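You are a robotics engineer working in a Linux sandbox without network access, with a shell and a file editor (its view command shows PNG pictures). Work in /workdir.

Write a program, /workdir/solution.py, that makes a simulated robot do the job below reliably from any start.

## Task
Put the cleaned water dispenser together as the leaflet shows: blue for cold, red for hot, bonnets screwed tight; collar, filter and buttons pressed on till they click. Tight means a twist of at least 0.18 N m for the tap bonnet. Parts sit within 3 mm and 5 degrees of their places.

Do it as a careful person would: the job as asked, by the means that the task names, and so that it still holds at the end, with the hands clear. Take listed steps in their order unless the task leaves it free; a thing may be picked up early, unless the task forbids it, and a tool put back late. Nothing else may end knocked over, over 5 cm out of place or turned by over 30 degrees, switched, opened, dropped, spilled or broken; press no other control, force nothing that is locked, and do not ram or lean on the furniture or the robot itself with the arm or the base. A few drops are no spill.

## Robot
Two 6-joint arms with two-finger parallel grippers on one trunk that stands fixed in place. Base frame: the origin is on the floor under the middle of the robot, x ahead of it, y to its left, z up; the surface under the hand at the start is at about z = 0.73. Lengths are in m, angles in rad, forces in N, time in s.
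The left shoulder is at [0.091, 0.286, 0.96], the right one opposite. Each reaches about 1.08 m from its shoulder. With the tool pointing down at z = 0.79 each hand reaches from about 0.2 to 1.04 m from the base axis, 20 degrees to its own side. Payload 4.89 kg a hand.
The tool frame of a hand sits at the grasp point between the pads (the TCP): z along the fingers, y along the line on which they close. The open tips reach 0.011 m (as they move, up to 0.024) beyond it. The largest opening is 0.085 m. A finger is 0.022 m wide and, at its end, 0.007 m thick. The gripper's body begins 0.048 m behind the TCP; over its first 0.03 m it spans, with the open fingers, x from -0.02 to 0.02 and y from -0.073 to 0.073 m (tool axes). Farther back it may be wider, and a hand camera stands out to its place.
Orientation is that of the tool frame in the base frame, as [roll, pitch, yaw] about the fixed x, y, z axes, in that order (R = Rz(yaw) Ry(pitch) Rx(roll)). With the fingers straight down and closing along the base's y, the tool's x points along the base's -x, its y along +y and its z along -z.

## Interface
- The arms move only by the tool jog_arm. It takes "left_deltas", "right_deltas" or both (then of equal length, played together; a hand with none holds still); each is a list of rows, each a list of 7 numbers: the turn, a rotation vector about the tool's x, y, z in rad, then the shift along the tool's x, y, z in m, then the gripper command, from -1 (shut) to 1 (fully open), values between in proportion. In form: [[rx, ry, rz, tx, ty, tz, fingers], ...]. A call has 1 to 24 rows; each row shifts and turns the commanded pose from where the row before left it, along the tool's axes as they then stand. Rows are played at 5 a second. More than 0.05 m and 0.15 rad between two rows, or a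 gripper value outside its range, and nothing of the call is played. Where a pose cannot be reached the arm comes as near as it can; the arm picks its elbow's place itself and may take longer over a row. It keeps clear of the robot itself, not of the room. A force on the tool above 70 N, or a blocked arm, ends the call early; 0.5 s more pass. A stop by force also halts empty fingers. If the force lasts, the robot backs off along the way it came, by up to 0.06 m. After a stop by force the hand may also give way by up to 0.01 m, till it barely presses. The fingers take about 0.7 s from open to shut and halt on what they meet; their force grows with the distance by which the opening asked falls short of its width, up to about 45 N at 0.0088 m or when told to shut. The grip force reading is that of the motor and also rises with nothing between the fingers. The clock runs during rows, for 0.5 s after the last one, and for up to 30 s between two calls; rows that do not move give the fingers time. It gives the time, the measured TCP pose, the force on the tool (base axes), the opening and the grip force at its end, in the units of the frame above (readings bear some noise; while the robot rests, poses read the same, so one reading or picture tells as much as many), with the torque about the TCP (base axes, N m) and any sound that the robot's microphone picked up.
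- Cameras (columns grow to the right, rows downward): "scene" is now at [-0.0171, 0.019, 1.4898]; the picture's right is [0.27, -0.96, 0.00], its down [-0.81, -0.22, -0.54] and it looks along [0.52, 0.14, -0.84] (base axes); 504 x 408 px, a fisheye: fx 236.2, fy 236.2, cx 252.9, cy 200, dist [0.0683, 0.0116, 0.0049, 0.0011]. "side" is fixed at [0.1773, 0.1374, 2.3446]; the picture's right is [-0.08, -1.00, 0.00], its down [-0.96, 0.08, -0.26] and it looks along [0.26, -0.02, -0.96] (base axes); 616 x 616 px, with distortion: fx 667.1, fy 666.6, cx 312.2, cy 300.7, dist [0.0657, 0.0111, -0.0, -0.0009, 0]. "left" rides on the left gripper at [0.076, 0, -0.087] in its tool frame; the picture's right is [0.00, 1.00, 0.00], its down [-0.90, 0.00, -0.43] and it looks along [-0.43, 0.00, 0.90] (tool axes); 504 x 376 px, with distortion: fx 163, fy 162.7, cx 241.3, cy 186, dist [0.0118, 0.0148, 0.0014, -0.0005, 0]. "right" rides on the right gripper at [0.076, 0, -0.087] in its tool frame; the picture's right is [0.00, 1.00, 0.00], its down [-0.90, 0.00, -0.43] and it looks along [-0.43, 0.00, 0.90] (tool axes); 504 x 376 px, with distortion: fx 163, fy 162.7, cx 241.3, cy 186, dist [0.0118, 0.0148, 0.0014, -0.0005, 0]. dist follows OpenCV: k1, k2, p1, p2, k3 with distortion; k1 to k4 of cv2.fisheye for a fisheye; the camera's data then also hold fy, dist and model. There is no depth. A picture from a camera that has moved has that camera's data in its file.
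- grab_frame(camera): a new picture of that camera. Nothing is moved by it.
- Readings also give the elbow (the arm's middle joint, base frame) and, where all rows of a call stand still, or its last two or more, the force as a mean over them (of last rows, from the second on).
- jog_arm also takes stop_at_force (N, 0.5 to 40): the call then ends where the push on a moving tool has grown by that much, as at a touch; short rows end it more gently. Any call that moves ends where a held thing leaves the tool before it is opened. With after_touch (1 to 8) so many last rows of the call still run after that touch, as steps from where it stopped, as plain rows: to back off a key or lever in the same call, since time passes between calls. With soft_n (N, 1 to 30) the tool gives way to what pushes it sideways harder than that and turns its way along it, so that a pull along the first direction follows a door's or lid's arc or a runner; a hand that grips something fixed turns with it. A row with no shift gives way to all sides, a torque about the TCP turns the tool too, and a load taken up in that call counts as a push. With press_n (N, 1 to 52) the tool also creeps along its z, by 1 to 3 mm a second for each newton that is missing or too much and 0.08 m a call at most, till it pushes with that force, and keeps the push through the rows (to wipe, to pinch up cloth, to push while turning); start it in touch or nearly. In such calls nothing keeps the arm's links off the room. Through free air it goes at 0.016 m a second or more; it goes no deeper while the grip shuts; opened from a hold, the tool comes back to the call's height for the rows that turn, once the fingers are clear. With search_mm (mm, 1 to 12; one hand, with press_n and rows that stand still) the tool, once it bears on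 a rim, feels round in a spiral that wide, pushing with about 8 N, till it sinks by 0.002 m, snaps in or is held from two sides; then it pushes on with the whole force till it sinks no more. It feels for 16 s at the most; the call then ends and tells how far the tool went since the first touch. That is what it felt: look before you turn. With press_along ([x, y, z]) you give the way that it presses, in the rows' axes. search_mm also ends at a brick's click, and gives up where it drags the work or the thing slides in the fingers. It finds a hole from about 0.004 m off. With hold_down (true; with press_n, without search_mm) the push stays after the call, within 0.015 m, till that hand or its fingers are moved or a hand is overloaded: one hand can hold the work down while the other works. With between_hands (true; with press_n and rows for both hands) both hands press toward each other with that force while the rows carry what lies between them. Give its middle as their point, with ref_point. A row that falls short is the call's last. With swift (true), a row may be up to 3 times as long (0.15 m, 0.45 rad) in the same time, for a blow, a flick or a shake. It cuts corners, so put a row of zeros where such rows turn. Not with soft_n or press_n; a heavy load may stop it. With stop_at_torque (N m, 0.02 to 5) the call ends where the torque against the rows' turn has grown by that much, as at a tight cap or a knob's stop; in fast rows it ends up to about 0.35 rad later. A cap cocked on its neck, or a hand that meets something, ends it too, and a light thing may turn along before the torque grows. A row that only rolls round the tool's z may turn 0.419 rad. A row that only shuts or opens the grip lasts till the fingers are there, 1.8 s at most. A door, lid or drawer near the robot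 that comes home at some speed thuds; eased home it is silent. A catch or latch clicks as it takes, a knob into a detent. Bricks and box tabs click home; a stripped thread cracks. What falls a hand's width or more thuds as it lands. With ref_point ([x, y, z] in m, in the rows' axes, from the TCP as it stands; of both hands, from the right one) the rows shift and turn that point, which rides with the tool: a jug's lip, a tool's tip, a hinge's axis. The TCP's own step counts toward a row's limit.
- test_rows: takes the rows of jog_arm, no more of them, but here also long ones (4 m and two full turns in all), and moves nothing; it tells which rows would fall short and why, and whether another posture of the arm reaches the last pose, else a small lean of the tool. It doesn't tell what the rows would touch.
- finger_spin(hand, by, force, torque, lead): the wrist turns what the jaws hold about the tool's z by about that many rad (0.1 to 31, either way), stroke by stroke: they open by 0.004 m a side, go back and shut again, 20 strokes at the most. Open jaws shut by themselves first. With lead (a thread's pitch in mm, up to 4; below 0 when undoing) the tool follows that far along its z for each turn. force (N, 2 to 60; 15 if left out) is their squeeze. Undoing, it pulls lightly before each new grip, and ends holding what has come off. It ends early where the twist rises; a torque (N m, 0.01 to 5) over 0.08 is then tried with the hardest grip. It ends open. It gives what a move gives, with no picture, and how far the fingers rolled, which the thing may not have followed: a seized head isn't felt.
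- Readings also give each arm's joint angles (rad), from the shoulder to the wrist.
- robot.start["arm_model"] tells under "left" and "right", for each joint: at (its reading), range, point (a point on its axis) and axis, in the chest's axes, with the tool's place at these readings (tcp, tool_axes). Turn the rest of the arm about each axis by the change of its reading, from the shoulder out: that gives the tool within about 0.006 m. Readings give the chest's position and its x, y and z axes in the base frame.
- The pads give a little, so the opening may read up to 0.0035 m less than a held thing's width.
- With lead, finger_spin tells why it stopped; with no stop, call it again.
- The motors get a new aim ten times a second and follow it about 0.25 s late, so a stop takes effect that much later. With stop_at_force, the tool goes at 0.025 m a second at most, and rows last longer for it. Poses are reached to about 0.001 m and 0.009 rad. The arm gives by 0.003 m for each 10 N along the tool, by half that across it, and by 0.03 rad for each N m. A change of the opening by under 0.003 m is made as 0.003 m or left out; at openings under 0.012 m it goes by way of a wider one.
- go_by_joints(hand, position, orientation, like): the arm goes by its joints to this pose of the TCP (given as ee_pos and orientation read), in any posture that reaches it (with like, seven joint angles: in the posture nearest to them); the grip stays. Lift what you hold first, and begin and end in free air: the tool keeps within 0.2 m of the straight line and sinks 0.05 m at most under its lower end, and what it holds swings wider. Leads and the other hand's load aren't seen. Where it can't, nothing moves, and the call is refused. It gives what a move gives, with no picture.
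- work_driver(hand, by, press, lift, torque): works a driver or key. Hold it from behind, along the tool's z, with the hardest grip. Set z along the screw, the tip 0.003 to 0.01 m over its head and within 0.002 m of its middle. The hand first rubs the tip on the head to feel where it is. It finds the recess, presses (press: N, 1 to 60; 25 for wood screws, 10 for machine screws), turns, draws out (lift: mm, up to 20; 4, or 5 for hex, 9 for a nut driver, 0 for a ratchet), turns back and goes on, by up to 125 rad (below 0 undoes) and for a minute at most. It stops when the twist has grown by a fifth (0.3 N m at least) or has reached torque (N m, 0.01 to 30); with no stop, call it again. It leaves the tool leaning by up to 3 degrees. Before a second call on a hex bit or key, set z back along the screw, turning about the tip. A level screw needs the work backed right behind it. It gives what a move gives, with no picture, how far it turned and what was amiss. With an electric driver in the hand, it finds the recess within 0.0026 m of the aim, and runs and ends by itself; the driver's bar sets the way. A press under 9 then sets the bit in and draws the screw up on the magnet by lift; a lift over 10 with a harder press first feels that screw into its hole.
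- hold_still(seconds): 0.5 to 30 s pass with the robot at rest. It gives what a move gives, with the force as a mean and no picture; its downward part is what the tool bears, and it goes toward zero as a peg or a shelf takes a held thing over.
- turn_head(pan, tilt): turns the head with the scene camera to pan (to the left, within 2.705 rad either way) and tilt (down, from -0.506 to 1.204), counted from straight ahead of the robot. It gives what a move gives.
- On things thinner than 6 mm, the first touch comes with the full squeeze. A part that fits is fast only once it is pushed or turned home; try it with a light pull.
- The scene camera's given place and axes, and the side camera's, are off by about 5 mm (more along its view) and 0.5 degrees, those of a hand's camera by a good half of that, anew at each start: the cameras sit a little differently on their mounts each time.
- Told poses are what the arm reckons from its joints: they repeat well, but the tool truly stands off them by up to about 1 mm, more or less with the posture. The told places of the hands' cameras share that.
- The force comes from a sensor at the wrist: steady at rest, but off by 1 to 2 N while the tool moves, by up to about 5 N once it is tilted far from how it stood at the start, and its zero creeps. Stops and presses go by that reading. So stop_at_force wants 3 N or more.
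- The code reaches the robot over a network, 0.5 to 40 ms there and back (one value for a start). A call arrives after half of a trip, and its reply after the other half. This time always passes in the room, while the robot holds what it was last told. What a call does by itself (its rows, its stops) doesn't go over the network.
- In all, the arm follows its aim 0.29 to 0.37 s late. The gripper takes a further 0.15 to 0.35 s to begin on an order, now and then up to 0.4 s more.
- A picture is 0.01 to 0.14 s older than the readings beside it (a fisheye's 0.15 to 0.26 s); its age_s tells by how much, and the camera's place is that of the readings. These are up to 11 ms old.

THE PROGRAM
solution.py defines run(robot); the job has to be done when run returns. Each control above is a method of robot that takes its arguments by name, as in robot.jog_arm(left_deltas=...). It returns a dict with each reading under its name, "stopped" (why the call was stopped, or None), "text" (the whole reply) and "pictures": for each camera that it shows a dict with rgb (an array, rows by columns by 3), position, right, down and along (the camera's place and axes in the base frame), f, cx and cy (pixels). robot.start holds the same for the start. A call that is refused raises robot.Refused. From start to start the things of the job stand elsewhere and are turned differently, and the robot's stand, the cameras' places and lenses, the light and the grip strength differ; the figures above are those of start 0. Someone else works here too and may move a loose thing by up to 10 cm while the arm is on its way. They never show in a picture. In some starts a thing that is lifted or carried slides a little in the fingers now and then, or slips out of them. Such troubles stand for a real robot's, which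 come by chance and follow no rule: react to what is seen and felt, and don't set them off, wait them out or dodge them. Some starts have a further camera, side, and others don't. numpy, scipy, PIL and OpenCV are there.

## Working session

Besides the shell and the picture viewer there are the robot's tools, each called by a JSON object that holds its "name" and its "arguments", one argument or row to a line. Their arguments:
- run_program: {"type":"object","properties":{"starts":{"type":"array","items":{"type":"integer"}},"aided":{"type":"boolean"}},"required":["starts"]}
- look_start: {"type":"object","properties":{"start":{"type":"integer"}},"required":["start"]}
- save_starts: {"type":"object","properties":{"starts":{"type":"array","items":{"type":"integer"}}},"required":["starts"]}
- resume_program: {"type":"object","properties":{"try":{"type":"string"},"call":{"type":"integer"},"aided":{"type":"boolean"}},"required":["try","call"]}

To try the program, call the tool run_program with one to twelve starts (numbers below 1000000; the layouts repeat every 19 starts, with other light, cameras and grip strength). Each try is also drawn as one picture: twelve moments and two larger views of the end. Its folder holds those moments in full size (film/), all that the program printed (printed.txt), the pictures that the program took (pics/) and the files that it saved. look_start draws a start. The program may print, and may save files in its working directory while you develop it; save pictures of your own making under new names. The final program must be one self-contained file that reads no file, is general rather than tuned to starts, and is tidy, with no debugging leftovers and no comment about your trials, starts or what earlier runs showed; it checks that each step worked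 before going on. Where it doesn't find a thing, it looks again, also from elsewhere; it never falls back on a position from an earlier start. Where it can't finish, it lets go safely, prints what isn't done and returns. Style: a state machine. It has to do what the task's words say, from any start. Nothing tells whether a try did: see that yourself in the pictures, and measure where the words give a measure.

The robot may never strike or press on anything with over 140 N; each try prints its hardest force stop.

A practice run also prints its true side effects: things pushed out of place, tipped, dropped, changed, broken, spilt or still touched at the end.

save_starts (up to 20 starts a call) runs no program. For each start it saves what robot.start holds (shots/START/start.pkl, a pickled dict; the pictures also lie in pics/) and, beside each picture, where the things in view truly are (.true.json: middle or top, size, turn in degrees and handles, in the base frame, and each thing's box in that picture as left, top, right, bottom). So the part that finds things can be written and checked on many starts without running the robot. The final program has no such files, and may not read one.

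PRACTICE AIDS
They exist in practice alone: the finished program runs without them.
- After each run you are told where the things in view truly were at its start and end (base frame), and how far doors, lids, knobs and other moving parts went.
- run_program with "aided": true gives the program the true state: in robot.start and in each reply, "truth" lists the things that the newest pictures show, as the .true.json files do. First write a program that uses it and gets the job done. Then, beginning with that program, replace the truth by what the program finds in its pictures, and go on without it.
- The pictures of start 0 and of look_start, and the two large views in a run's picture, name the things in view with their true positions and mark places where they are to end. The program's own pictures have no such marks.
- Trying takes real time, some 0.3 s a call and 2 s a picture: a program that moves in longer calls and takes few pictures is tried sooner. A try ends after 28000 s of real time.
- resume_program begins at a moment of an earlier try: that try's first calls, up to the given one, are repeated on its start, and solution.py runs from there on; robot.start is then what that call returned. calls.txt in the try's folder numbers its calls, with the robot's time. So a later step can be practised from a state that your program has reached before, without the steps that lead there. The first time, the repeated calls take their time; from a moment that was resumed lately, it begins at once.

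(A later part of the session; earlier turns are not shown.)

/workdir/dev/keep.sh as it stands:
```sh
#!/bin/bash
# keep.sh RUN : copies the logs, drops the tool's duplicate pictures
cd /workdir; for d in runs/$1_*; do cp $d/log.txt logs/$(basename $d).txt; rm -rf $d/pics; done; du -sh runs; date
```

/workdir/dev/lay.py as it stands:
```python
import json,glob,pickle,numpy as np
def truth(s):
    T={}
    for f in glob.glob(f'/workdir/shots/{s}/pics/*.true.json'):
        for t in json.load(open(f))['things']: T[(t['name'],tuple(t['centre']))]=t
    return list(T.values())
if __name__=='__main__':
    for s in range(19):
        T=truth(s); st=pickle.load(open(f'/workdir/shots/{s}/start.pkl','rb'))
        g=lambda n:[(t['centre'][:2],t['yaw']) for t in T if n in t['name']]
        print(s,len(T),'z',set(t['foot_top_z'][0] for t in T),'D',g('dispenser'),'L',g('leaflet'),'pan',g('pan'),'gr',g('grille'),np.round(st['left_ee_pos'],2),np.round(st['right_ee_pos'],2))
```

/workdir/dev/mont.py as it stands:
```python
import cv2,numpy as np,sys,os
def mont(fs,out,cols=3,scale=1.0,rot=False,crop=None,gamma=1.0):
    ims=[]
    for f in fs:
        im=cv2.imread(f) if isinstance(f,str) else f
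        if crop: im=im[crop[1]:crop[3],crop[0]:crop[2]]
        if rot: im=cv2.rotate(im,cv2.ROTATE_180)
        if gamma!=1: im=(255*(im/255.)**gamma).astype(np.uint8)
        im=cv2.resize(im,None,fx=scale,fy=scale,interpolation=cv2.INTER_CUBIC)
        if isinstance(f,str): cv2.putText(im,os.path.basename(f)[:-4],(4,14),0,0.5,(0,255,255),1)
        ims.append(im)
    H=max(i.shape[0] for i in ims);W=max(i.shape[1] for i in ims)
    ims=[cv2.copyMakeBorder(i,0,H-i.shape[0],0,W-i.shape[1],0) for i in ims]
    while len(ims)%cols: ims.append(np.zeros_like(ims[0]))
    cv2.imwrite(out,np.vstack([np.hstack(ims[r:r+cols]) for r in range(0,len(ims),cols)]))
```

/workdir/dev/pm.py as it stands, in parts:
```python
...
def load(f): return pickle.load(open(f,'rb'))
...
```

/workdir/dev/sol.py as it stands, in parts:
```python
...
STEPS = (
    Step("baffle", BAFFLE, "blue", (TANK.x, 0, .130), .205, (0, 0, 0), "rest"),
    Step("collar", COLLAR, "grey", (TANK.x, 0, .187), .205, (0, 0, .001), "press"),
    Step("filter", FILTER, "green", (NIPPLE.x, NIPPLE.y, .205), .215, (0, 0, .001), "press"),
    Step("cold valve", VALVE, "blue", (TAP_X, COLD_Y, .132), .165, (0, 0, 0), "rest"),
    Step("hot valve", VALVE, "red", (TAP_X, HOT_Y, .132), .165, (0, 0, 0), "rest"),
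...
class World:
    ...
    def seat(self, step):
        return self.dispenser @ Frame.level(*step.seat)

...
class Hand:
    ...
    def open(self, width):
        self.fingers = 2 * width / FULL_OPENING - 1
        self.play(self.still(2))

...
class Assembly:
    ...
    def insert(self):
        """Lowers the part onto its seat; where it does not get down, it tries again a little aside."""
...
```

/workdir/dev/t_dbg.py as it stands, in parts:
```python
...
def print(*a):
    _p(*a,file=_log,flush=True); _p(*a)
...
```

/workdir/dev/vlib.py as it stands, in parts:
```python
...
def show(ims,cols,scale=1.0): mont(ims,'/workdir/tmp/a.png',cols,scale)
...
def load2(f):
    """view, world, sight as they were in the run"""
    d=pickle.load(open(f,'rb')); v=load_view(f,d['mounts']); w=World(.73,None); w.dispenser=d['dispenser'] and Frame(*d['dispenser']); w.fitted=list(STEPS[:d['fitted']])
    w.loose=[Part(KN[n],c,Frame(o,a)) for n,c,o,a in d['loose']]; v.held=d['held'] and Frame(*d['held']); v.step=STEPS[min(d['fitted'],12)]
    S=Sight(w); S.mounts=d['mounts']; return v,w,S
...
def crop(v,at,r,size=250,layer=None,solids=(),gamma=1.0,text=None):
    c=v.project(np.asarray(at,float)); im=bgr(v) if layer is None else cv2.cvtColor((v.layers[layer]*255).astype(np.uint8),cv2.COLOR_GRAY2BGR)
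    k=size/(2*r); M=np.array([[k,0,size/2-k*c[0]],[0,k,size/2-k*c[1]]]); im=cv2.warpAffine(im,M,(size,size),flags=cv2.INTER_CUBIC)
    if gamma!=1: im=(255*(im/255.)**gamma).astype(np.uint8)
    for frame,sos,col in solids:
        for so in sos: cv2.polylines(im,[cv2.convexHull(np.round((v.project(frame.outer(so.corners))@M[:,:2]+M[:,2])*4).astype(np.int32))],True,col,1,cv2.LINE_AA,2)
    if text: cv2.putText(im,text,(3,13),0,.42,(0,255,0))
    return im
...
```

{"name": "run_program", "arguments": {
  "starts": [164,165,166,167,168,169,170,171,172,173,174,175],
  "aided": true
}}

```text
start 164: the program ran to its end; ended at 1504 s after 776 calls; force stops 0; side effects: none; picture: runs/027_start164/film.png
truly, at the start (base frame, m): tank baffle middle [0.705, 0.339, 0.756], turned 141.0 degrees; tap valve middle [0.649, -0.221, 0.759], turned 47.0 degrees; tap spring middle [0.484, 0.235, 0.742], turned -178.0 degrees; tap valve middle [0.622, 0.109, 0.759], turned -34.0 degrees; tap spring middle [0.67, 0.165, 0.742], turned -41.0 degrees; drip pan middle [0.766, 0.145, 0.742], turned 127.0 degrees; drip grille middle [0.639, -0.335, 0.741], turned 91.0 degrees; bottle collar middle [0.822, -0.473, 0.758], turned -78.0 degrees; air filter middle [0.511, -0.301, 0.743], turned -106.0 degrees; tap bonnet middle [0.539, -0.225, 0.74], turned 84.0 degrees; tap button middle [0.578, 0.154, 0.738], turned 128.0 degrees; tap bonnet middle [0.749, -0.197, 0.74], turned -45.0 degrees; tap button middle [0.494, 0.089, 0.738], turned -47.0 degrees; desk water dispenser middle [0.67, -0.05, 0.837], turned -90.0 degrees
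truly, at the end (base frame, m): tank baffle middle [0.716, -0.05, 0.886], turned 137.0 degrees; tap valve middle [0.569, -0.015, 0.891], turned 13.0 degrees; tap valve middle [0.569, -0.085, 0.891], turned -2.0 degrees; tap spring middle [0.568, -0.015, 0.888], turned -59.0 degrees; drip pan middle [0.57, -0.05, 0.746], turned -90.0 degrees; drip grille middle [0.569, -0.051, 0.76], turned 90.0 degrees; bottle collar middle [0.716, -0.05, 0.945], turned -76.0 degrees; air filter middle [0.644, -0.122, 0.948], turned -114.0 degrees; tap bonnet middle [0.569, -0.015, 0.895], turned 88.0 degrees; tap button middle [0.569, -0.015, 0.919], turned 115.0 degrees; tap bonnet middle [0.569, -0.085, 0.895], turned -83.0 degrees; tap button middle [0.569, -0.085, 0.919], turned -50.0 degrees
cold button: the part is no longer where it was
The dispenser is put together.

start 165: the program ran to its end; ended at 1549 s after 750 calls; force stops 0; side effects: none; picture: runs/027_start165/film.png
truly, at the start (base frame, m): tank baffle middle [0.81, -0.297, 0.756], turned -29.0 degrees; tap valve middle [0.719, 0.245, 0.759], turned -164.0 degrees; tap spring middle [0.925, -0.299, 0.742], turned 134.0 degrees; tap valve middle [0.581, 0.006, 0.759], turned 135.0 degrees; tap spring middle [0.713, -0.294, 0.742], turned -79.0 degrees; drip pan middle [0.807, -0.155, 0.742], turned 157.0 degrees; drip grille middle [0.845, 0.388, 0.741], turned 97.0 degrees; bottle collar middle [0.623, 0.368, 0.758], turned 57.0 degrees; air filter middle [0.602, 0.134, 0.743], turned -136.0 degrees; tap bonnet middle [0.92, 0.253, 0.74], turned -110.0 degrees; tap button middle [0.921, -0.221, 0.738], turned 129.0 degrees; tap bonnet middle [0.965, 0.086, 0.74], turned 57.0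 degrees; tap button middle [0.797, 0.267, 0.738], turned 159.0 degrees; leaflet middle [0.488, -0.239, 0.863], turned 89.0 degrees; desk water dispenser middle [0.78, 0.05, 0.837], turned 90.0 degrees; pack of surface wipes middle [0.4, 0.53, 0.756], turned 98.0 degrees
truly, at the end (base frame, m): tank baffle middle [0.735, 0.049, 0.886], turned 132.0 degrees; tap valve middle [0.881, 0.017, 0.891], turned -27.0 degrees; tap spring middle [0.881, 0.086, 0.888], turned -109.0 degrees; tap valve middle [0.881, 0.087, 0.891], turned -144.0 degrees; tap spring middle [0.881, 0.016, 0.888], turned 96.0 degrees; drip pan middle [0.881, 0.052, 0.746], turned -90.0 degrees; drip grille middle [0.881, 0.052, 0.76], turned 91.0 degrees; bottle collar middle [0.734, 0.05, 0.945], turned -100.0 degrees; air filter middle [0.806, 0.123, 0.948], turned 76.0 degrees; tap bonnet middle [0.882, 0.016, 0.895], turned -116.0 degrees; tap button middle [0.881, 0.017, 0.919], turned 38.0 degrees; tap bonnet middle [0.881, 0.086, 0.895], turned -28.0 degrees; tap button middle [0.881, 0.087, 0.919], turned -1.0 degrees; leaflet middle [0.488, -0.239, 0.863], turned 89.0 degrees
The dispenser is put together.

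start 166: the program ran to its end; ended at 1611 s after 833 calls; force stops 0; side effects: none; picture: runs/027_start166/film.png
truly, at the start (base frame, m): tank baffle middle [0.767, 0.301, 0.756], turned 164.0 degrees; tap valve middle [0.546, 0.076, 0.759], turned -28.0 degrees; tap spring middle [0.857, 0.268, 0.742], turned 135.0 degrees; tap valve middle [0.551, -0.182, 0.759], turned -17.0 degrees; tap spring middle [0.708, 0.185, 0.742], turned -13.0 degrees; drip pan middle [0.579, 0.225, 0.742], turned 105.0 degrees; drip grille middle [0.653, -0.297, 0.741], turned 118.0 degrees; bottle collar middle [0.912, -0.392, 0.758], turned 6.0 degrees; air filter middle [0.798, -0.143, 0.743], turned 88.0 degrees; tap bonnet middle [0.907, -0.135, 0.74], turned 66.0 degrees; tap button middle [0.769, 0.402, 0.738], turned 0.0 degrees; tap bonnet middle [0.671, -0.182, 0.74], turned 144.0 degrees; tap button middle [0.533, -0.022, 0.738], turned 104.0 degrees; desk water dispenser middle [0.72, 0.0, 0.837], turned -90.0 degrees
truly, at the end (base frame, m): tank baffle middle [0.767, -0.001, 0.886], turned 166.0 degrees; tap valve middle [0.619, 0.033, 0.891], turned -52.0 degrees; tap spring middle [0.619, -0.036, 0.888], turned 161.0 degrees; tap valve middle [0.62, -0.036, 0.891], turned -16.0 degrees; tap spring middle [0.618, 0.034, 0.888], turned -1.0 degrees; drip pan middle [0.62, -0.002, 0.746], turned -90.0 degrees; drip grille middle [0.619, -0.002, 0.76], turned 90.0 degrees; bottle collar middle [0.766, -0.001, 0.945], turned 7.0 degrees; air filter middle [0.695, -0.073, 0.948], turned 18.0 degrees; tap bonnet middle [0.62, -0.037, 0.895], turned 57.0 degrees; tap button middle [0.619, 0.033, 0.919], turned 1.0 degrees; tap bonnet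 middle [0.619, 0.033, 0.895], turned 126.0 degrees; tap button middle [0.62, -0.036, 0.919], turned 64.0 degrees
grille: the part is no longer where it was
grille: the part is no longer where it was
grille: the part is no longer where it was
The dispenser is put together.

start 167: the program ran to its end; ended at 1322 s after 625 calls; force stops 0; side effects: none; picture: runs/027_start167/film.png
truly, at the start (base frame, m): tank baffle middle [0.686, 0.397, 0.756], turned 117.0 degrees; tap valve middle [0.503, -0.234, 0.759], turned 54.0 degrees; tap spring middle [0.613, 0.21, 0.742], turned 92.0 degrees; tap valve middle [0.668, 0.25, 0.759], turned 58.0 degrees; tap spring middle [0.545, 0.157, 0.742], turned -61.0 degrees; drip pan middle [0.477, 0.324, 0.742], turned 110.0 degrees; drip grille middle [0.446, -0.34, 0.741], turned 91.0 degrees; bottle collar middle [0.792, -0.202, 0.758], turned -97.0 degrees; air filter middle [0.443, -0.129, 0.743], turned 154.0 degrees; tap bonnet middle [0.594, -0.317, 0.74], turned -4.0 degrees; tap button middle [0.738, 0.13, 0.738], turned 105.0 degrees; tap bonnet middle [0.446, -0.183, 0.74], turned 75.0 degrees; tap button middle [0.68, -0.345, 0.738], turned 13.0 degrees; desk water dispenser middle [0.62, 0.0, 0.837], turned -90.0 degrees
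truly, at the end (base frame, m): tank baffle middle [0.666, 0.0, 0.886], turned 114.0 degrees; tap valve middle [0.519, 0.036, 0.891], turned 53.0 degrees; tap spring middle [0.518, 0.036, 0.888], turned 93.0 degrees; tap valve middle [0.519, -0.034, 0.891], turned 60.0 degrees; tap spring middle [0.519, -0.034, 0.888], turned -47.0 degrees; drip pan middle [0.52, 0.001, 0.746], turned 90.0 degrees; drip grille middle [0.52, 0.0, 0.76], turned -90.0 degrees; bottle collar middle [0.666, 0.0, 0.945], turned -102.0 degrees; air filter middle [0.593, -0.071, 0.948], turned -147.0 degrees; tap bonnet middle [0.519, 0.036, 0.895], turned 14.0 degrees; tap button middle [0.519, 0.036, 0.919], turned 2.0 degrees; tap bonnet middle [0.519, -0.034, 0.895], turned 92.0 degrees; tap button middle [0.519, -0.034, 0.919], turned 9.0 degrees
The dispenser is put together.

start 168: the program ran to its end; ended at 1335 s after 649 calls; force stops 0; side effects: none; picture: runs/027_start168/film.png
truly, at the start (base frame, m): tank baffle middle [0.66, 0.366, 0.756], turned 99.0 degrees; tap valve middle [0.44, 0.174, 0.759], turned 96.0 degrees; tap spring middle [0.633, 0.197, 0.742], turned 101.0 degrees; tap valve middle [0.487, -0.087, 0.759], turned -87.0 degrees; tap spring middle [0.346, 0.046, 0.742], turned 120.0 degrees; drip pan middle [0.48, 0.323, 0.742], turned 89.0 degrees; drip grille middle [0.361, -0.257, 0.741], turned -75.0 degrees; bottle collar middle [0.641, -0.148, 0.758], turned -48.0 degrees; air filter middle [0.507, -0.128, 0.743], turned -81.0 degrees; tap bonnet middle [0.491, -0.284, 0.74], turned 36.0 degrees; tap button middle [0.486, 0.434, 0.738], turned -112.0 degrees; tap bonnet middle [0.334, -0.068, 0.74], turned 156.0 degrees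; tap button middle [0.432, -0.087, 0.738], turned -11.0 degrees; desk water dispenser middle [0.52, 0.05, 0.837], turned -90.0 degrees
truly, at the end (base frame, m): tank baffle middle [0.566, 0.05, 0.886], turned 70.0 degrees; tap valve middle [0.42, 0.086, 0.891], turned 24.0 degrees; tap spring middle [0.419, 0.016, 0.888], turned 145.0 degrees; tap valve middle [0.419, 0.016, 0.891], turned -151.0 degrees; tap spring middle [0.419, 0.086, 0.888], turned -146.0 degrees; drip pan middle [0.42, 0.051, 0.746], turned -90.0 degrees; drip grille middle [0.421, 0.052, 0.76], turned -90.0 degrees; bottle collar middle [0.566, 0.05, 0.945], turned -51.0 degrees; air filter middle [0.494, -0.021, 0.948], turned -45.0 degrees; tap bonnet middle [0.419, 0.016, 0.895], turned 52.0 degrees; tap button middle [0.42, 0.086, 0.919], turned 178.0 degrees; tap bonnet middle [0.42, 0.086, 0.895], turned 165.0 degrees; tap button middle [0.419, 0.016, 0.919], turned -14.0 degrees
The dispenser is put together.

start 169: the program ran to its end; ended at 1516 s after 762 calls; force stops 0; side effects: none; picture: runs/027_start169/film.png
truly, at the start (base frame, m): tank baffle middle [0.672, 0.421, 0.756], turned 130.0 degrees; tap valve middle [0.738, -0.1, 0.759], turned -105.0 degrees; tap spring middle [0.639, 0.244, 0.742], turned 42.0 degrees; tap valve middle [0.58, 0.152, 0.759], turned -125.0 degrees; tap spring middle [0.731, 0.229, 0.742], turned -53.0 degrees; drip pan middle [0.457, 0.225, 0.742], turned -118.0 degrees; drip grille middle [0.528, -0.396, 0.741], turned -179.0 degrees; bottle collar middle [0.704, -0.359, 0.758], turned -97.0 degrees; air filter middle [0.456, -0.321, 0.743], turned -90.0 degrees; tap bonnet middle [0.459, -0.188,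 0.74], turned -82.0 degrees; tap button middle [0.764, 0.083, 0.738], turned 165.0 degrees; tap bonnet middle [0.382, -0.172, 0.74], turned 169.0 degrees; tap button middle [0.411, -0.374, 0.738], turned 33.0 degrees; desk water dispenser middle [0.57, 0.0, 0.837], turned -90.0 degrees
truly, at the end (base frame, m): tank baffle middle [0.617, -0.001, 0.886], turned 126.0 degrees; tap valve middle [0.469, 0.033, 0.891], turned 114.0 degrees; tap valve middle [0.47, -0.036, 0.891], turned -70.0 degrees; tap spring middle [0.47, -0.037, 0.888], turned -42.0 degrees; drip pan middle [0.469, -0.002, 0.746], turned 90.0 degrees; drip grille middle [0.468, -0.003, 0.76], turned 90.0 degrees; bottle collar middle [0.617, 0.0, 0.945], turned -100.0 degrees; air filter middle [0.545, -0.073, 0.948], turned -93.0 degrees; tap bonnet middle [0.47, -0.036, 0.895], turned -83.0 degrees; tap button middle [0.469, 0.033, 0.919], turned -149.0 degrees; tap bonnet middle [0.47, 0.034, 0.895], turned -179.0 degrees; tap button middle [0.47, -0.036, 0.919], turned 31.0 degrees
collar: the part is no longer where it was
cold button: it does not click
The dispenser is put together.

start 170: the program ran to its end; ended at 1351 s after 686 calls; force stops 0; side effects: none; picture: runs/027_start170/film.png
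truly, at the start (base frame, m): tank baffle middle [0.79, 0.226, 0.756], turned 97.0 degrees; tap valve middle [0.859, 0.058, 0.759], turned -34.0 degrees; tap spring middle [0.517, 0.093, 0.742], turned -92.0 degrees; tap valve middle [0.686, 0.202, 0.759], turned 145.0 degrees; tap spring middle [0.589, 0.184, 0.742], turned -7.0 degrees; drip pan middle [0.508, 0.328, 0.742], turned -87.0 degrees; drip grille middle [0.549, -0.324, 0.741], turned 105.0 degrees; bottle collar middle [0.767, -0.408, 0.758], turned 75.0 degrees; air filter middle [0.881, -0.101, 0.743], turned -88.0 degrees; tap bonnet middle [0.689, -0.264, 0.74], turned 161.0 degrees; tap button middle [0.689, 0.262, 0.738], turned -166.0 degrees; tap bonnet middle [0.641, -0.379, 0.74], turned 91.0 degrees; tap button middle [0.62, -0.196, 0.738], turned -89.0 degrees; desk water dispenser middle [0.67, -0.05, 0.837], turned -90.0 degrees
truly, at the end (base frame, m): tank baffle middle [0.715, -0.051, 0.886], turned 97.0 degrees; tap valve middle [0.567, -0.016, 0.891], turned -9.0 degrees; tap spring middle [0.566, -0.086, 0.888], turned -84.0 degrees; tap valve middle [0.567, -0.086, 0.891], turned 142.0 degrees; tap spring middle [0.567, -0.015, 0.888], turned -2.0 degrees; drip pan middle [0.567, -0.052, 0.746], turned -89.0 degrees; drip grille middle [0.568, -0.052, 0.76], turned -89.0 degrees; bottle collar middle [0.714, -0.051, 0.945], turned 76.0 degrees; air filter middle [0.642, -0.123, 0.948], turned -15.0 degrees; tap bonnet middle [0.567, -0.016, 0.895], turned 171.0 degrees; tap button middle [0.567, -0.016, 0.919], turned -162.0 degrees; tap bonnet middle [0.567, -0.086, 0.895], turned 96.0 degrees; tap button middle [0.567, -0.086, 0.919], turned -123.0 degrees
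hot bonnet: the part is no longer where it was
The dispenser is put together.

start 171: the program ran to its end; ended at 1401 s after 652 calls; force stops 0; side effects: none; picture: runs/027_start171/film.png
truly, at the start (base frame, m): tank baffle middle [0.589, 0.503, 0.756], turned -92.0 degrees; tap valve middle [0.462, -0.051, 0.759], turned -124.0 degrees; tap spring middle [0.688, 0.382, 0.742], turned 71.0 degrees; tap valve middle [0.48, 0.249, 0.759], turned 142.0 degrees; tap spring middle [0.615, 0.375, 0.742], turned 70.0 degrees; drip pan middle [0.427, 0.364, 0.742], turned -94.0 degrees; drip grille middle [0.54, -0.372, 0.741], turned 39.0 degrees; bottle collar middle [0.637, -0.22, 0.758], turned -178.0 degrees; air filter middle [0.676, -0.083, 0.743], turned -122.0 degrees; tap bonnet middle [0.784, -0.002, 0.74], turned 23.0 degrees; tap button middle [0.673, 0.274, 0.738], turned 87.0 degrees; tap bonnet middle [0.561, -0.059, 0.74], turned -161.0 degrees; tap button middle [0.47, -0.174, 0.738], turned -146.0 degrees; desk water dispenser middle [0.57, 0.1, 0.837], turned -90.0 degrees
truly, at the end (base frame, m): tank baffle middle [0.615, 0.098, 0.886], turned -87.0 degrees; tap valve middle [0.467, 0.134, 0.891], turned -123.0 degrees; tap spring middle [0.466, 0.134, 0.888], turned 69.0 degrees; tap valve middle [0.467, 0.064, 0.891], turned 162.0 degrees; tap spring middle [0.467, 0.064, 0.888], turned 75.0 degrees; drip pan middle [0.468, 0.098, 0.746], turned 90.0 degrees; drip grille middle [0.467, 0.098, 0.76], turned 90.0 degrees; bottle collar middle [0.614, 0.098, 0.945], turned -176.0 degrees; air filter middle [0.541, 0.027, 0.948], turned -153.0 degrees; tap bonnet middle [0.467, 0.134, 0.895], turned 3.0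 degrees; tap button middle [0.467, 0.134, 0.919], turned 131.0 degrees; tap bonnet middle [0.467, 0.064, 0.895], turned 149.0 degrees; tap button middle [0.467, 0.064, 0.919], turned -148.0 degrees
The dispenser is put together.

start 172: the program ran to its end; ended at 1310 s after 629 calls; force stops 0; side effects: none; picture: runs/027_start172/film.png
truly, at the start (base frame, m): tank baffle middle [0.64, 0.402, 0.756], turned -85.0 degrees; tap valve middle [0.716, -0.095, 0.759], turned -179.0 degrees; tap spring middle [0.456, 0.172, 0.742], turned 43.0 degrees; tap valve middle [0.695, 0.291, 0.759], turned 50.0 degrees; tap spring middle [0.503, 0.309, 0.742], turned -146.0 degrees; drip pan middle [0.441, 0.432, 0.742], turned 77.0 degrees; drip grille middle [0.518, -0.363, 0.741], turned 90.0 degrees; bottle collar middle [0.725, -0.255, 0.758], turned -42.0 degrees; air filter middle [0.395, -0.225, 0.743], turned -59.0 degrees; tap bonnet middle [0.587, -0.225, 0.74], turned 149.0 degrees; tap button middle [0.39, 0.201, 0.738], turned -162.0 degrees; tap bonnet middle [0.448, -0.117, 0.74], turned -106.0 degrees; tap button middle [0.698, 0.205, 0.738], turned 22.0 degrees; desk water dispenser middle [0.57, 0.05, 0.837], turned -90.0 degrees
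truly, at the end (base frame, m): tank baffle middle [0.615, 0.05, 0.886], turned -81.0 degrees; tap valve middle [0.468, 0.083, 0.891], turned -160.0 degrees; tap spring middle [0.469, 0.013, 0.888], turned 18.0 degrees; tap valve middle [0.469, 0.014, 0.891], turned 90.0 degrees; tap spring middle [0.467, 0.083, 0.888], turned -145.0 degrees; drip pan middle [0.469, 0.047, 0.746], turned -90.0 degrees; drip grille middle [0.468, 0.046, 0.76], turned 90.0 degrees; bottle collar middle [0.615, 0.049, 0.945], turned -40.0 degrees; air filter middle [0.544, -0.023, 0.948], turned -59.0 degrees; tap bonnet middle [0.468, 0.083, 0.895], turned 162.0 degrees; tap button middle [0.468, 0.083, 0.919], turned -166.0 degrees; tap bonnet middle [0.469, 0.013, 0.895], turned -92.0 degrees; tap button middle [0.469, 0.014, 0.919], turned -110.0 degrees
The dispenser is put together.

start 173: the program ran to its end; ended at 1335 s after 651 calls; force stops 0; side effects: none; picture: runs/027_start173/film.png
truly, at the start (base frame, m): tank baffle middle [0.51, 0.276, 0.756], turned 11.0 degrees; tap valve middle [0.599, -0.203, 0.759], turned -41.0 degrees; tap spring middle [0.285, 0.007, 0.742], turned 79.0 degrees; tap valve middle [0.445, 0.158, 0.759], turned -127.0 degrees; tap spring middle [0.337, 0.126, 0.742], turned 90.0 degrees; drip pan middle [0.361, 0.379, 0.742], turned -180.0 degrees; drip grille middle [0.366, -0.252, 0.741], turned -97.0 degrees; bottle collar middle [0.502, -0.328, 0.758], turned -99.0 degrees; air filter middle [0.268, -0.149, 0.743], turned -13.0 degrees; tap bonnet middle [0.452, -0.154, 0.74], turned 24.0 degrees; tap button middle [0.382, 0.167, 0.738], turned 48.0 degrees; tap bonnet middle [0.354, -0.365, 0.74],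 turned 23.0 degrees; tap button middle [0.345, -0.134, 0.738], turned 169.0 degrees; desk water dispenser middle [0.47, 0.0, 0.837], turned -90.0 degrees; leaflet middle [0.805, 0.269, 0.863], turned -85.0 degrees
truly, at the end (base frame, m): tank baffle middle [0.517, -0.001, 0.886], turned 13.0 degrees; tap valve middle [0.369, 0.035, 0.891], turned -40.0 degrees; tap spring middle [0.37, 0.035, 0.888], turned 1.0 degrees; tap valve middle [0.368, -0.035, 0.891], turned -89.0 degrees; tap spring middle [0.369, -0.035, 0.888], turned 96.0 degrees; drip pan middle [0.37, -0.001, 0.746], turned 90.0 degrees; drip grille middle [0.371, 0.001, 0.76], turned 90.0 degrees; bottle collar middle [0.516, 0.0, 0.945], turned -98.0 degrees; air filter middle [0.444, -0.072, 0.948], turned -14.0 degrees; tap bonnet middle [0.369, -0.035, 0.895], turned -84.0 degrees; tap button middle [0.369, 0.035, 0.919], turned 52.0 degrees; tap bonnet middle [0.369, 0.035, 0.895], turned 6.0 degrees; tap button middle [0.368, -0.035, 0.919], turned -161.0 degrees
The dispenser is put together.

start 174: the program ran to its end; ended at 1650 s after 786 calls; force stops 0; side effects: none; picture: runs/027_start174/film.png
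truly, at the start (base frame, m): tank baffle middle [0.709, -0.302, 0.756], turned 6.0 degrees; tap valve middle [0.704, -0.2, 0.759], turned -69.0 degrees; tap spring middle [0.888, -0.293, 0.742], turned 136.0 degrees; tap valve middle [0.647, -0.194, 0.759], turned 77.0 degrees; tap spring middle [0.946, -0.217, 0.742], turned -4.0 degrees; drip pan middle [0.841, -0.471, 0.742], turned 109.0 degrees; drip grille middle [0.887, 0.299, 0.741], turned -16.0 degrees; bottle collar middle [0.706, 0.318, 0.758], turned 168.0 degrees; air filter middle [0.643, 0.184, 0.743], turned -125.0 degrees; tap bonnet middle [0.905, 0.158, 0.74], turned -35.0 degrees; tap button middle [0.843, -0.237, 0.738], turned -111.0 degrees; tap bonnet middle [0.806, 0.116, 0.74], turned -97.0 degrees; tap button middle [0.86, 0.081, 0.738], turned 117.0 degrees; leaflet middle [0.472, -0.341, 0.863], turned 102.0 degrees; desk water dispenser middle [0.78, -0.05, 0.837], turned 90.0 degrees; pack of surface wipes middle [0.4, 0.43, 0.756], turned 98.0 degrees
truly, at the end (base frame, m): tank baffle middle [0.735, -0.05, 0.886], turned 164.0 degrees; tap valve middle [0.88, -0.084, 0.891], turned 149.0 degrees; tap spring middle [0.881, -0.085, 0.888], turned 14.0 degrees; tap valve middle [0.881, -0.015, 0.891], turned -86.0 degrees; tap spring middle [0.881, -0.016, 0.888], turned -56.0 degrees; drip pan middle [0.88, -0.049, 0.746], turned 90.0 degrees; drip grille middle [0.88, -0.05, 0.76], turned 91.0 degrees; bottle collar middle [0.734, -0.049, 0.945], turned -5.0 degrees; air filter middle [0.806, 0.023, 0.948], turned 73.0 degrees; tap bonnet middle [0.881, -0.014, 0.895], turned 66.0 degrees; tap button middle [0.88, -0.084, 0.919], turned 54.0 degrees; tap bonnet middle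 [0.881, -0.084, 0.895], turned -25.0 degrees; tap button middle [0.881, -0.015, 0.919], turned -164.0 degrees; leaflet middle [0.472, -0.341, 0.863], turned 102.0 degrees
The dispenser is put together.

start 175: the program ran to its end; ended at 4749 s after 2231 calls; force stops 0; side effects: none; picture: runs/027_start175/film.png
truly, at the start (base frame, m): tank baffle middle [0.774, -0.162, 0.756], turned 42.0 degrees; tap valve middle [0.889, 0.439, 0.759], turned 113.0 degrees; tap spring middle [0.637, 0.004, 0.742], turned 97.0 degrees; tap valve middle [0.912, -0.16, 0.759], turned -158.0 degrees; tap spring middle [0.995, -0.044, 0.742], turned -156.0 degrees; drip pan middle [0.833, -0.332, 0.742], turned -175.0 degrees; drip grille middle [0.922, 0.292, 0.741], turned 88.0 degrees; bottle collar middle [0.663, 0.491, 0.758], turned -9.0 degrees; air filter middle [1.008, 0.142, 0.743], turned 34.0 degrees; tap bonnet middle [0.71, 0.241, 0.74], turned -129.0 degrees; tap button middle [0.948, -0.028, 0.738], turned -170.0 degrees; tap bonnet middle [0.745, 0.31, 0.74], turned -27.0 degrees; tap button middle [0.543, 0.285, 0.738], turned -26.0 degrees; leaflet middle [0.484, -0.243, 0.863], turned 85.0 degrees; desk water dispenser middle [0.83, 0.1, 0.837], turned 90.0 degrees
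truly, at the end (base frame, m): tank baffle middle [0.784, 0.1, 0.886], turned -147.0 degrees; tap valve middle [0.931, 0.066, 0.891], turned 30.0 degrees; tap spring middle [0.931, 0.067, 0.888], turned 5.0 degrees; tap valve middle [0.93, 0.137, 0.891], turned 173.0 degrees; tap spring middle [0.929, 0.137, 0.888], turned -81.0 degrees; drip pan middle [0.93, 0.102, 0.746], turned -90.0 degrees; drip grille middle [0.928, 0.1, 0.76], turned 90.0 degrees; bottle collar middle [0.783, 0.1, 0.945], turned -162.0 degrees; air filter middle [0.855, 0.173, 0.948], turned 53.0 degrees; tap bonnet middle [0.93, 0.136, 0.895], turned -88.0 degrees; tap button middle [0.931, 0.066, 0.919], turned -113.0 degrees; tap bonnet middle [0.931, 0.066, 0.895], turned 33.0 degrees; tap button middle [0.93, 0.137, 0.919], turned 129.0 degrees; leaflet middle [0.523, -0.279, 0.863], turned 85.0 degrees
collar: it slipped out of the fingers
cold button: it slipped out of the fingers
grille: it is not seen on its seat
grille: it is not seen on its seat
grille: it is not seen on its seat
grille: it is not seen on its seat
grille: it is not seen on its seat
grille: it is not seen on its seat
grille: it is not seen on its seat
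grille: it is not seen on its seat
grille: it is not seen on its seat
Not done: grille
```

```bash
cd /workdir; dev/keep.sh 027; cat dev/lg.sh; grep -n -A60 "^grille t" logs/027_start175.txt | cut -c1-200 | head -90
```

```text
640M	runs
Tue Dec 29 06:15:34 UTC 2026
#!/bin/bash
# condensed log
grep -v -E '^   (dispenser|held|stroke|socket [0-9.]* -?0\.0|seated [0-9]+ (1\.0|0\.[5-9]))' /workdir/runs/$1/log.txt | sed 's/true-believed (tool)//; s/true off seat (D)/off/; s/heard: //g' | cut -c1-${2:-170}
221:grille t 1713 cpu 103 left cost 1.8 lean 55 55 
222-   follow [-0.6  1.4  0. ] 101 1.0 err [-0.3 -0.1 -1.4] 
223-   follow [ 0.3 -0.3  0. ] 115 1.0 err [-0.2 -0.4 -1.1] 
224-   held true-believed (tool) [ 1.6 -0.4  1.3] tilt 0 true off seat (D) 
225-   aligned true-believed (tool) [ 0.9 -0.1  2. ] tilt 0 true off seat (D) [ 0. -2.]
226-   down 0.5 [ 1.9  1.1 -0.1]
227-   nudged (0, 1, 0) 0.0015 left None [-80. -40.] 0.0
228-   nudged (0, -1, 0) 0.0015 right None [ 70. -45.] 0.015
229-   nudged (0, 1, 0) 0.0 left None [-80. -40.] 0.0
230-   nudged (1, 0, 0) 0.005 left None [100.  65.] 0.0
231-   DONE [-2.   0.   4.5] tilt 4 []
232-   dispenser [ 0.1 -0.   0. ] -0.0 65 0.95
233-   seated [-3.1  0.3  0. ] 109 109 0.87 0.85
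234-   dispenser [-0.  0.  0.] 0.0 29 0.62
235-   nudged (0, 1, 0) 0.004 left None [-80. -40.] 0.0
236-   nudged (0, -1, 0) 0.004 right None [-110.   50.] 0.02
237-   nudged (0, 1, 0) 0.0 left None [-80. -40.] 0.0
238-   DONE [-2.   0.   4.5] tilt 4 []
239-   dispenser [ 0.1 -0.1  0. ] -0.01 65 0.95
240-   seated [-3.1  0.3  0. ] 108 108 0.88 0.83
241-   dispenser [-0. -0.  0.] 0.0 29 0.62
242-   nudged (0, 1, 0) 0.006 left None [-80. -40.] 0.0
243-   nudged (0, -1, 0) 0.006 right stopped in row 14 (right hand): the force on the tool changed by as much as was asked; the commanded pose now lies on the row's line, as far along as the tool got 
244-   nudged (0, 1, 0) 0.0 left None [-80. -40.] 0.0
245-   DONE [-2.   0.   4.5] tilt 4 []
246-   dispenser [-0.2  0.1  0. ] 0.01 65 0.95
247-   seated [-3.2  0.6  0. ] 108 108 0.86 0.84
248-   dispenser [0.2 0.  0. ] -0.02 29 0.62
249-grille: it is not seen on its seat
250-   in check call 720 pic 159 at t 2054 D [169.2 192.2  80.2] w 0.0 ['heard: snap']
251-   dispenser [0.8 0.5 0. ] 0.02 765 0.91
252-SEARCHED t 2185 views 16 parts 0 D err [0.4 0.2 0. ] [] {'left': array([ 1.4, -0.3, -2.8, -5.9,  1.7, -1.9]), 'right': array([ 1.2, -0.5, -3.5,  2.3, -3.9, -2.1])} [array([ 17.9,  22.2, 511.5]), a
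253-   DONE [-2.   0.   4.5] tilt 4 []
254-   dispenser [-0.2 -0.1  0. ] -0.02 65 0.94
255-   dispenser [-0.4  0.1  0. ] 0.05 51 0.65
256-   nudged (0, 1, 0) 0.004 left None [-80. -40.] 0.0
257-   nudged (0, -1, 0) 0.004 right None [-110.   50.] 0.01
258-   nudged (0, 1, 0) 0.0 left None [-80. -40.] 0.0
259-   DONE [-2.   0.   4.5] tilt 4 []
260-   dispenser [-0.3 -0.1  0. ] -0.02 64 0.95
261-   dispenser [-0.4  0.   0. ] 0.04 51 0.65
262-   nudged (0, 1, 0) 0.006 left None [-80. -40.] 0.0
263-   nudged (0, -1, 0) 0.006 right stopped in row 13 (right hand): the force on the tool changed by as much as was asked; the commanded pose now lies on the row's line, as far along as the tool got 
264-   nudged (0, 1, 0) 0.0 left None [-80. -40.] 0.0
265-   DONE [-2.   0.   4.5] tilt 4 []
266-   dispenser [-0.1 -0.1  0. ] -0.02 64 0.95
267-   dispenser [-0.3  0.   0. ] 0.03 50 0.66
268-grille: it is not seen on its seat
269-   in check call 811 pic 184 at t 2387 D [147.1 162.3 178.2] w 0.0 ['heard: snap']
270-   dispenser [0.6 0.2 0. ] 0.04 812 0.85
271-SEARCHED t 2519 views 16 parts 0 D err [0.3 0.1 0. ] [] {'left': array([ 1.4, -0.3, -2.8, -5.9,  1.7, -1.9]), 'right': array([ 1.2, -0.5, -3.5,  2.3, -3.9, -2.1])} [array([ 17.9,  22.2, 511.5]), a
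272-   DONE [-2.   0.   4.5] tilt 4 []
273-   dispenser [-0.4 -0.1  0. ] -0.03 64 0.95
274-   dispenser [-0.4  0.1  0. ] 0.05 51 0.65
275-   nudged (0, 1, 0) 0.004 left None [-80. -40.] 0.0
276-   nudged (0, -1, 0) 0.004 right stopped in row 12 (right hand): the force on the tool changed by as much as was asked; the commanded pose now lies on the row's line, as far along as the tool got 
277-   nudged (0, 1, 0) 0.0 left None [-80. -40.] 0.0
278-   DONE [-2.   0.   4.5] tilt 4 []
279-   dispenser [-0.1 -0.1  0. ] -0.02 64 0.95
280-   dispenser [-0.3  0.2  0. ] 0.05 51 0.65
281-   nudged (0, 1, 0) 0.006 left None [-80. -40.] 0.0
```

```bash
cd /workdir; grep -n -A50 "^grille t" logs/027_start166.txt | cut -c1-220 | head -60; echo; grep -n -A32 "^cold button t" logs/027_start169.txt | cut -c1-200 | head -50
```

```text
162:grille t 1142 cpu 44 right cost 2.3 lean -45 -45 
163-   follow [ 3.1 -5.2  0. ] 69 0.75 err [-5.9  0.5  5.1] 
164-   follow [ 4.  -7.6  0. ] 62 0.77 err [-11.9   0.4  11.2] 
165-grille: the part is no longer where it was
166-   in grasp call 422 pic 104 at t 1149 D [137.  247.5  32. ] w 0.064 ['heard: snap']
167-   dispenser [-0.2  0.4  0. ] 0.08 900 0.76
168-SEARCHED t 1221 views 12 parts 1 D err None ['gri 0.88'] {'left': array([-3.9,  2. ,  4.9, -4.7,  0.2, -2.3]), 'right': array([-1.4,  0.6, -1. ,  2.3, -2.4, -3.7])} [array([ 17.3,  24.5, 515.2]), array([ 18.5,  24.9,
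169:grille t 1240 cpu 48 right cost 2.4 lean -45 -45 
170-   follow [ 1.6 -6.3  0. ] 69 0.75 err [-5.9  0.3  5.2] 
171-   follow [ 4.1 -7.   0. ] 63 0.71 err [-11.6   0.7  11. ] 
172-grille: the part is no longer where it was
173-   in grasp call 454 pic 118 at t 1249 D [137.6 247.2  32.8] w 0.064 ['heard: snap']
174-   dispenser [-0.2  0.2  0. ] 0.07 1048 0.75
175-SEARCHED t 1319 views 12 parts 1 D err None ['gri 0.85'] {'left': array([-3.9,  2. ,  4.9, -4.7,  0.2, -2.3]), 'right': array([-1.4,  0.6, -1. ,  2.3, -2.4, -3.7])} [array([ 17.3,  24.5, 515.2]), array([ 18.5,  24.9,
176:grille t 1338 cpu 51 right cost 2.4 lean -45 -45 
177-   follow [ 1.6 -6.6  0. ] 70 0.77 err [-5.8  0.3  5. ] 
178-   follow [ 4.6 -7.8  0. ] 62 0.74 err [-12.1   0.8  11.5] 
179-grille: the part is no longer where it was
180-   in grasp call 484 pic 132 at t 1343 D [138.5 246.9  32.7] w 0.064 ['heard: snap']
181-   dispenser [ 0.2 -0.   0. ] 0.05 953 0.83
182-SEARCHED t 1419 views 12 parts 1 D err None ['gri 0.87'] {'left': array([-3.9,  2. ,  4.9, -4.7,  0.2, -2.3]), 'right': array([-1.4,  0.6, -1. ,  2.3, -2.4, -3.7])} [array([ 17.3,  24.5, 515.2]), array([ 18.5,  24.9,
183:grille t 1438 cpu 56 right cost 2.4 lean -45 -45 
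184-   follow [-1.1  1.   0. ] 72 0.96 err [-0.4  0.5 -0.3] 
185-   follow [0.1 0.4 0. ] 68 0.96 err [-0.2  0.8 -0.5] 
186-   held true-believed (tool) [-0.5 -1.  -0.2] tilt 0 true off seat (D) 
187-   aligned true-believed (tool) [ 0.4 -0.4  0.2] tilt 0 true off seat (D) [0. 1.]
188-   down 0.1 [ 0.2  0.7 -2.7]
189-   nudged (0, 1, 0) 0.0015 left None [ 40. -35.] 0.0
190-   nudged (0, -1, 0) 0.0015 right None [-30. -35.] 0.0
191-   nudged (0, 1, 0) 0.0 left None [ 40. -35.] 0.0
192-   nudged (1, 0, 0) 0.005 left None [ 30. -40.] 0.0
193-   DONE [ 0.   1.  -0.5] tilt 0 []
194-   dispenser [ 0.5 -0.   0. ] 0.0 47 0.96
195-   seated [1.1 1.1 0. ] 113 113 1.0 0.37
196-The dispenser is put together.

131:cold button t 978 cpu 45 left cost 1.6 lean 10 10 
132-   follow [-0.9 -0.9  0. ] 26 0.92 err [-1.8  0.1 -0.3] 
133-   socket 0.94 0.02
134-   follow [0.  0.2 0. ] 32 0.97 err [-1.6  0.3 -0.3] 
135-   held true-believed (tool) [1.6 0.  0.3] tilt 0 true off seat (D) 
136-   dispenser [0.3 0.  0. ] 0.01 50 0.92
137-   aligned true-believed (tool) [ 1.4 -0.5  0.2] tilt 0 true off seat (D) [0. 1.]
138-   down 0.0 [-0.4  0.   0.7]
139-cold button: it does not click
140-   in press call 360 pic 101 at t 1031 D [150.3 -34.4 222.1] w 0.0 ['heard: snap']
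141-   dispenser [ 1.2 -0.1  0. ] 0.16 1222 0.87
142-SEARCHED t 1142 views 16 parts 3 D err [-0.2  0.5  0. ] ['pan 0.91', 'but 0.81', 'gri 0.76'] {'left': array([ 1.5,  2.1, -4.2, -3.3,  0.5, -5. ]), 'right': array([ 0.7,  1.6, -4.6,  6.9, -5.6, -2.
143-   DONE [1. 1. 0.] tilt 0 ['heard: snap']
144-   dispenser [ 0.6 -0.1  0. ] 0.04 111 0.68
145-   seated 16 1.0
146-hot button t 1172 cpu 53 left cost 0.5 lean 0 0 
147-   follow [0.4 2.1 0. ] 28 0.96 err [-0.7 -0.9 -0. ] 
148-   socket 0.88 0.01
149-   follow [-0.3  0.5  0. ] 34 0.97 err [-0.5 -0.4 -0. ] 
150-   held true-believed (tool) [0.5 0.9 0. ] tilt 0 true off seat (D) 
151-   dispenser [-0.1 -0.   0. ] 0.0 59 0.58
152-   aligned true-believed (tool) [ 0.7 -0.3  0. ] tilt 0 true off seat (D) [1. 1.]
153-   down 0.2 [ 0.2 -0.6  0.3]
154-   snap at 25
155-   DONE [ 0. -0.  0.] tilt 0 ['heard: snap']
156-   dispenser [ 0.1 -0.1  0. ] 0.02 79 0.72
157-   seated 16 0.96
158-drip pan t 1231 cpu 57 left cost 0.7 lean -40 -40 
159-   follow [ 0.3 -0.7  0. ] 63 0.98 err [-0.8  0.2  0.6] 
160-   follow [ 0.7 -0.8  0. ] 33 0.82 err [-1.   1.1  0.9] 
161-   held true-believed (tool) [ 1.   0.3 -0.9] tilt 0 true off seat (D) 
162-   aligned true-believed (tool) [ 1.2  0.6 -0.6] tilt 0 true off seat (D) [1. 2.]
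163-   dipped [152.9  67.9  20.1] [-2.9 -0.9  0.4]
```

```bash
cd /workdir; export OMP_NUM_THREADS=1 OPENBLAS_NUM_THREADS=1; sed -n '195,221p' logs/027_start175.txt | cut -c1-170; sed -n '281,460p' logs/027_start175.txt | grep -v dispenser | cut -c1-120 | tail -42; ls runs/027_start175/*_check_grille.pkl | head -30 | xargs -n1 basename | tr '\n' ' '; cat > tmp/c2.py <<'E'
import sys; sys.path.insert(0,'/workdir/dev')
from vlib import *
ims=[]; fs=sorted(glob.glob('/workdir/runs/027_start175/*_check_grille.pkl'))
for f in fs[:2]+fs[6:8]+fs[-2:]:
    v,w,S=load2(f); seat=w.seat(STEPS[12]); ims.append(crop(v,seat.origin,90,480,gamma=.7,text=f[27:31]))
show(ims,3)
last=None
for f in sorted(glob.glob('/workdir/runs/027_start175/*.pkl')):
    T=pickle.load(open(f,'rb'))['truth']
    for t in T:
        if t['name']=='leaflet' and t['centre']!=last: last=t['centre']; print(os.path.basename(f),last,t['yaw'])
E
python tmp/c2.py
```

```text
   held true-believed (tool) [0.4 0.  0.1] tilt 0 true off seat (D) 
   dispenser [-1.3 -0.4  0. ] -0.06 102 0.9
   aligned true-believed (tool) [-0.3 -0.5 -0.6] tilt 0 true off seat (D) [-1.  1.]
   down 6.6 [1.7 0.4 0.7]
   search stopped in row 5 (left hand): it sank and bears again, or is held from two sides; the commanded pose is now the measured one
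   down 0.5 [0.5 0.4 1. ]
   snap at 25
   DONE [0. 2. 0.] tilt 0 ['heard: snap']
   dispenser [ 0.5 -0.2  0. ] 0.01 154 0.82
   seated 16 0.66
drip pan t 1572 cpu 73 right cost 0.4 lean 0 0 SPOT pan [ 83.3 -33.4] tilt 0 -> [50. 25.] tilt 0 w 58
   follow [-0.9  1.1  0. ] 117 0.84 err [ 0.6 -1.   0. ] 
   follow [0.6 0.2 0. ] 136 0.81 err [-0.1 -0.9  0. ] 
   held true-believed (tool) [-0.9  0.9  0. ] tilt 0 true off seat (D) 
drip pan t 1653 cpu 102 left cost 1.4 lean 50 50 
   follow [1.2 2.6 0. ] 54 1.0 err [-1.4  0.8 -1.7] 
   follow [ 0.1 -0.1  0. ] 112 0.85 err [-1.4  0.7 -1.7] 
   held true-believed (tool) [ 1.4 -0.1  1.7] tilt 0 true off seat (D) 
   aligned true-believed (tool) [ 1.2 -0.4  1.7] tilt 0 true off seat (D) [ 0. -2.]
   dipped [153.   68.4  20.3] [ 2.1  1.  -0.3]
   rail [153.5  79.1  20. ] [ 1.9  0.  -0.2]
   down 0.9 [153.3  77.9  11.3] [ 2.2  0.8 -0.7]
   slid [144.4   3.6   5.3] [ 2.6  0.7 -0.5]
   DONE [-1.  2.  0.] tilt 0 []
   dispenser [-0. -0.  0.] -0.01 65 0.94
   seated [-1.1  2.3  0. ] 62 0.92
grille t 1713 cpu 103 left cost 1.8 lean 55 55 
   nudged (0, 1, 0) 0.006 left None [-80. -40.] 0.0
   nudged (0, -1, 0) 0.006 right stopped in row 13 (right hand): the force on the tool changed by as much as was asked; 
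   nudged (0, 1, 0) 0.0 left None [-80. -40.] 0.0
   DONE [-2.   0.  -0.5] tilt 0 []
grille: it is not seen on its seat
   in check call 1174 pic 284 at t 3730 D [147.7 162.6 178.9] w 0.0 ['heard: snap']
SEARCHED t 3865 views 16 parts 0 D err [0.2 0.2 0. ] [] {'left': array([ 1.4, -0.3, -2.8, -5.9,  1.7, -1.9]), 'right': a
   DONE [-2.   0.  -0.5] tilt 0 []
   nudged (0, 1, 0) 0.004 left None [-80. -40.] 0.0
   nudged (0, -1, 0) 0.004 right stopped in row 12 (right hand): the force on the tool changed by as much as was asked; 
   nudged (0, 1, 0) 0.0 left None [-80. -40.] 0.0
   DONE [-2.   0.  -0.5] tilt 0 []
   nudged (0, 1, 0) 0.006 left None [-80. -40.] 0.0
   nudged (0, -1, 0) 0.006 right stopped in row 12 (right hand): the force on the tool changed by as much as was asked; 
   nudged (0, 1, 0) 0.0 left None [-80. -40.] 0.0
   DONE [-2.   0.  -0.5] tilt 0 []
grille: it is not seen on its seat
   in check call 1263 pic 309 at t 4068 D [147.5 162.1 178. ] w 0.0 ['heard: snap']
SEARCHED t 4200 views 16 parts 0 D err [0.1 0.3 0. ] [] {'left': array([ 1.4, -0.3, -2.8, -5.9,  1.7, -1.9]), 'right': a
   DONE [-2.   0.  -0.5] tilt 0 []
   nudged (0, 1, 0) 0.004 left None [-90. -45.] 0.0
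   nudged (0, -1, 0) 0.004 right stopped in row 12 (right hand): the force on the tool changed by as much as was asked; 
   nudged (0, 1, 0) 0.0 left None [-80. -40.] 0.0
   DONE [-2.   0.  -0.5] tilt 0 []
   nudged (0, 1, 0) 0.006 left None [-90. -45.] 0.0
   nudged (0, -1, 0) 0.006 right stopped in row 13 (right hand): the force on the tool changed by as much as was asked; 
   nudged (0, 1, 0) 0.0 left None [-80. -40.] 0.0
   DONE [-2.   0.  -0.5] tilt 0 []
grille: it is not seen on its seat
   in check call 1356 pic 334 at t 4404 D [147.  162.8 178.5] w 0.0 ['heard: snap']
SEARCHED t 4537 views 16 parts 0 D err [0.4 0.1 0. ] [] {'left': array([ 1.4, -0.3, -2.8, -5.9,  1.7, -1.9]), 'right': a
   DONE [-2.   0.  -0.5] tilt 0 []
   nudged (0, 1, 0) 0.004 left None [-90. -45.] 0.0
   nudged (0, -1, 0) 0.004 right stopped in row 12 (right hand): the force on the tool changed by as much as was asked; 
   nudged (0, 1, 0) 0.0 left None [-80. -40.] 0.0
   DONE [-2.   0.  -0.5] tilt 0 []
   nudged (0, 1, 0) 0.006 left None [-90. -45.] 0.0
   nudged (0, -1, 0) 0.006 right stopped in row 13 (right hand): the force on the tool changed by as much as was asked; 
   nudged (0, 1, 0) 0.0 left None [-80. -40.] 0.0
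   DONE [-2.  -1.  -0.5] tilt 0 []
grille: it is not seen on its seat
Not done: grille
152_check_grille.pkl 153_check_grille.pkl 155_check_grille.pkl 156_check_grille.pkl 158_check_grille.pkl 159_check_grille.pkl 177_check_grille.pkl 178_check_grille.pkl 180_check_grille.pkl 181_check_grille.pkl 183_check_grille.pkl 184_check_grille.pkl 202_check_grille.pkl 203_check_grille.pkl 205_check_grille.pkl 206_check_grille.pkl 208_check_grille.pkl 209_check_grille.pkl 227_check_grille.pkl 228_check_grille.pkl 230_check_grille.pkl 231_check_grille.pkl 233_check_grille.pkl 234_check_grille.pkl 252_check_grille.pkl 253_check_grille.pkl 255_check_grille.pkl 256_check_grille.pkl 258_check_grille.pkl 259_check_grille.pkl 001_survey_baffle.pkl [0.484, -0.243, 0.863] 85.0
151_done_grille.pkl [0.486, -0.244, 0.863] 85.0
154_done_grille.pkl [0.488, -0.247, 0.863] 85.0
157_done_grille.pkl [0.493, -0.252, 0.863] 85.0
179_done_grille.pkl [0.495, -0.254, 0.863] 85.0
182_done_grille.pkl [0.498, -0.257, 0.863] 85.0
204_done_grille.pkl [0.501, -0.26, 0.863] 85.0
207_done_grille.pkl [0.504, -0.263, 0.863] 85.0
229_done_grille.pkl [0.506, -0.266, 0.863] 85.0
232_done_grille.pkl [0.509, -0.27, 0.863] 85.0
254_done_grille.pkl [0.513, -0.273, 0.863] 85.0
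257_done_grille.pkl [0.515, -0.276, 0.863] 85.0
279_done_grille.pkl [0.518, -0.278, 0.863] 85.0
282_done_grille.pkl [0.519, -0.279, 0.863] 85.0
304_done_grille.pkl [0.52, -0.279, 0.863] 85.0
307_done_grille.pkl [0.521, -0.279, 0.863] 85.0
332_done_grille.pkl [0.522, -0.279, 0.863] 85.0
357_done_grille.pkl [0.523, -0.279, 0.863] 85.0
```

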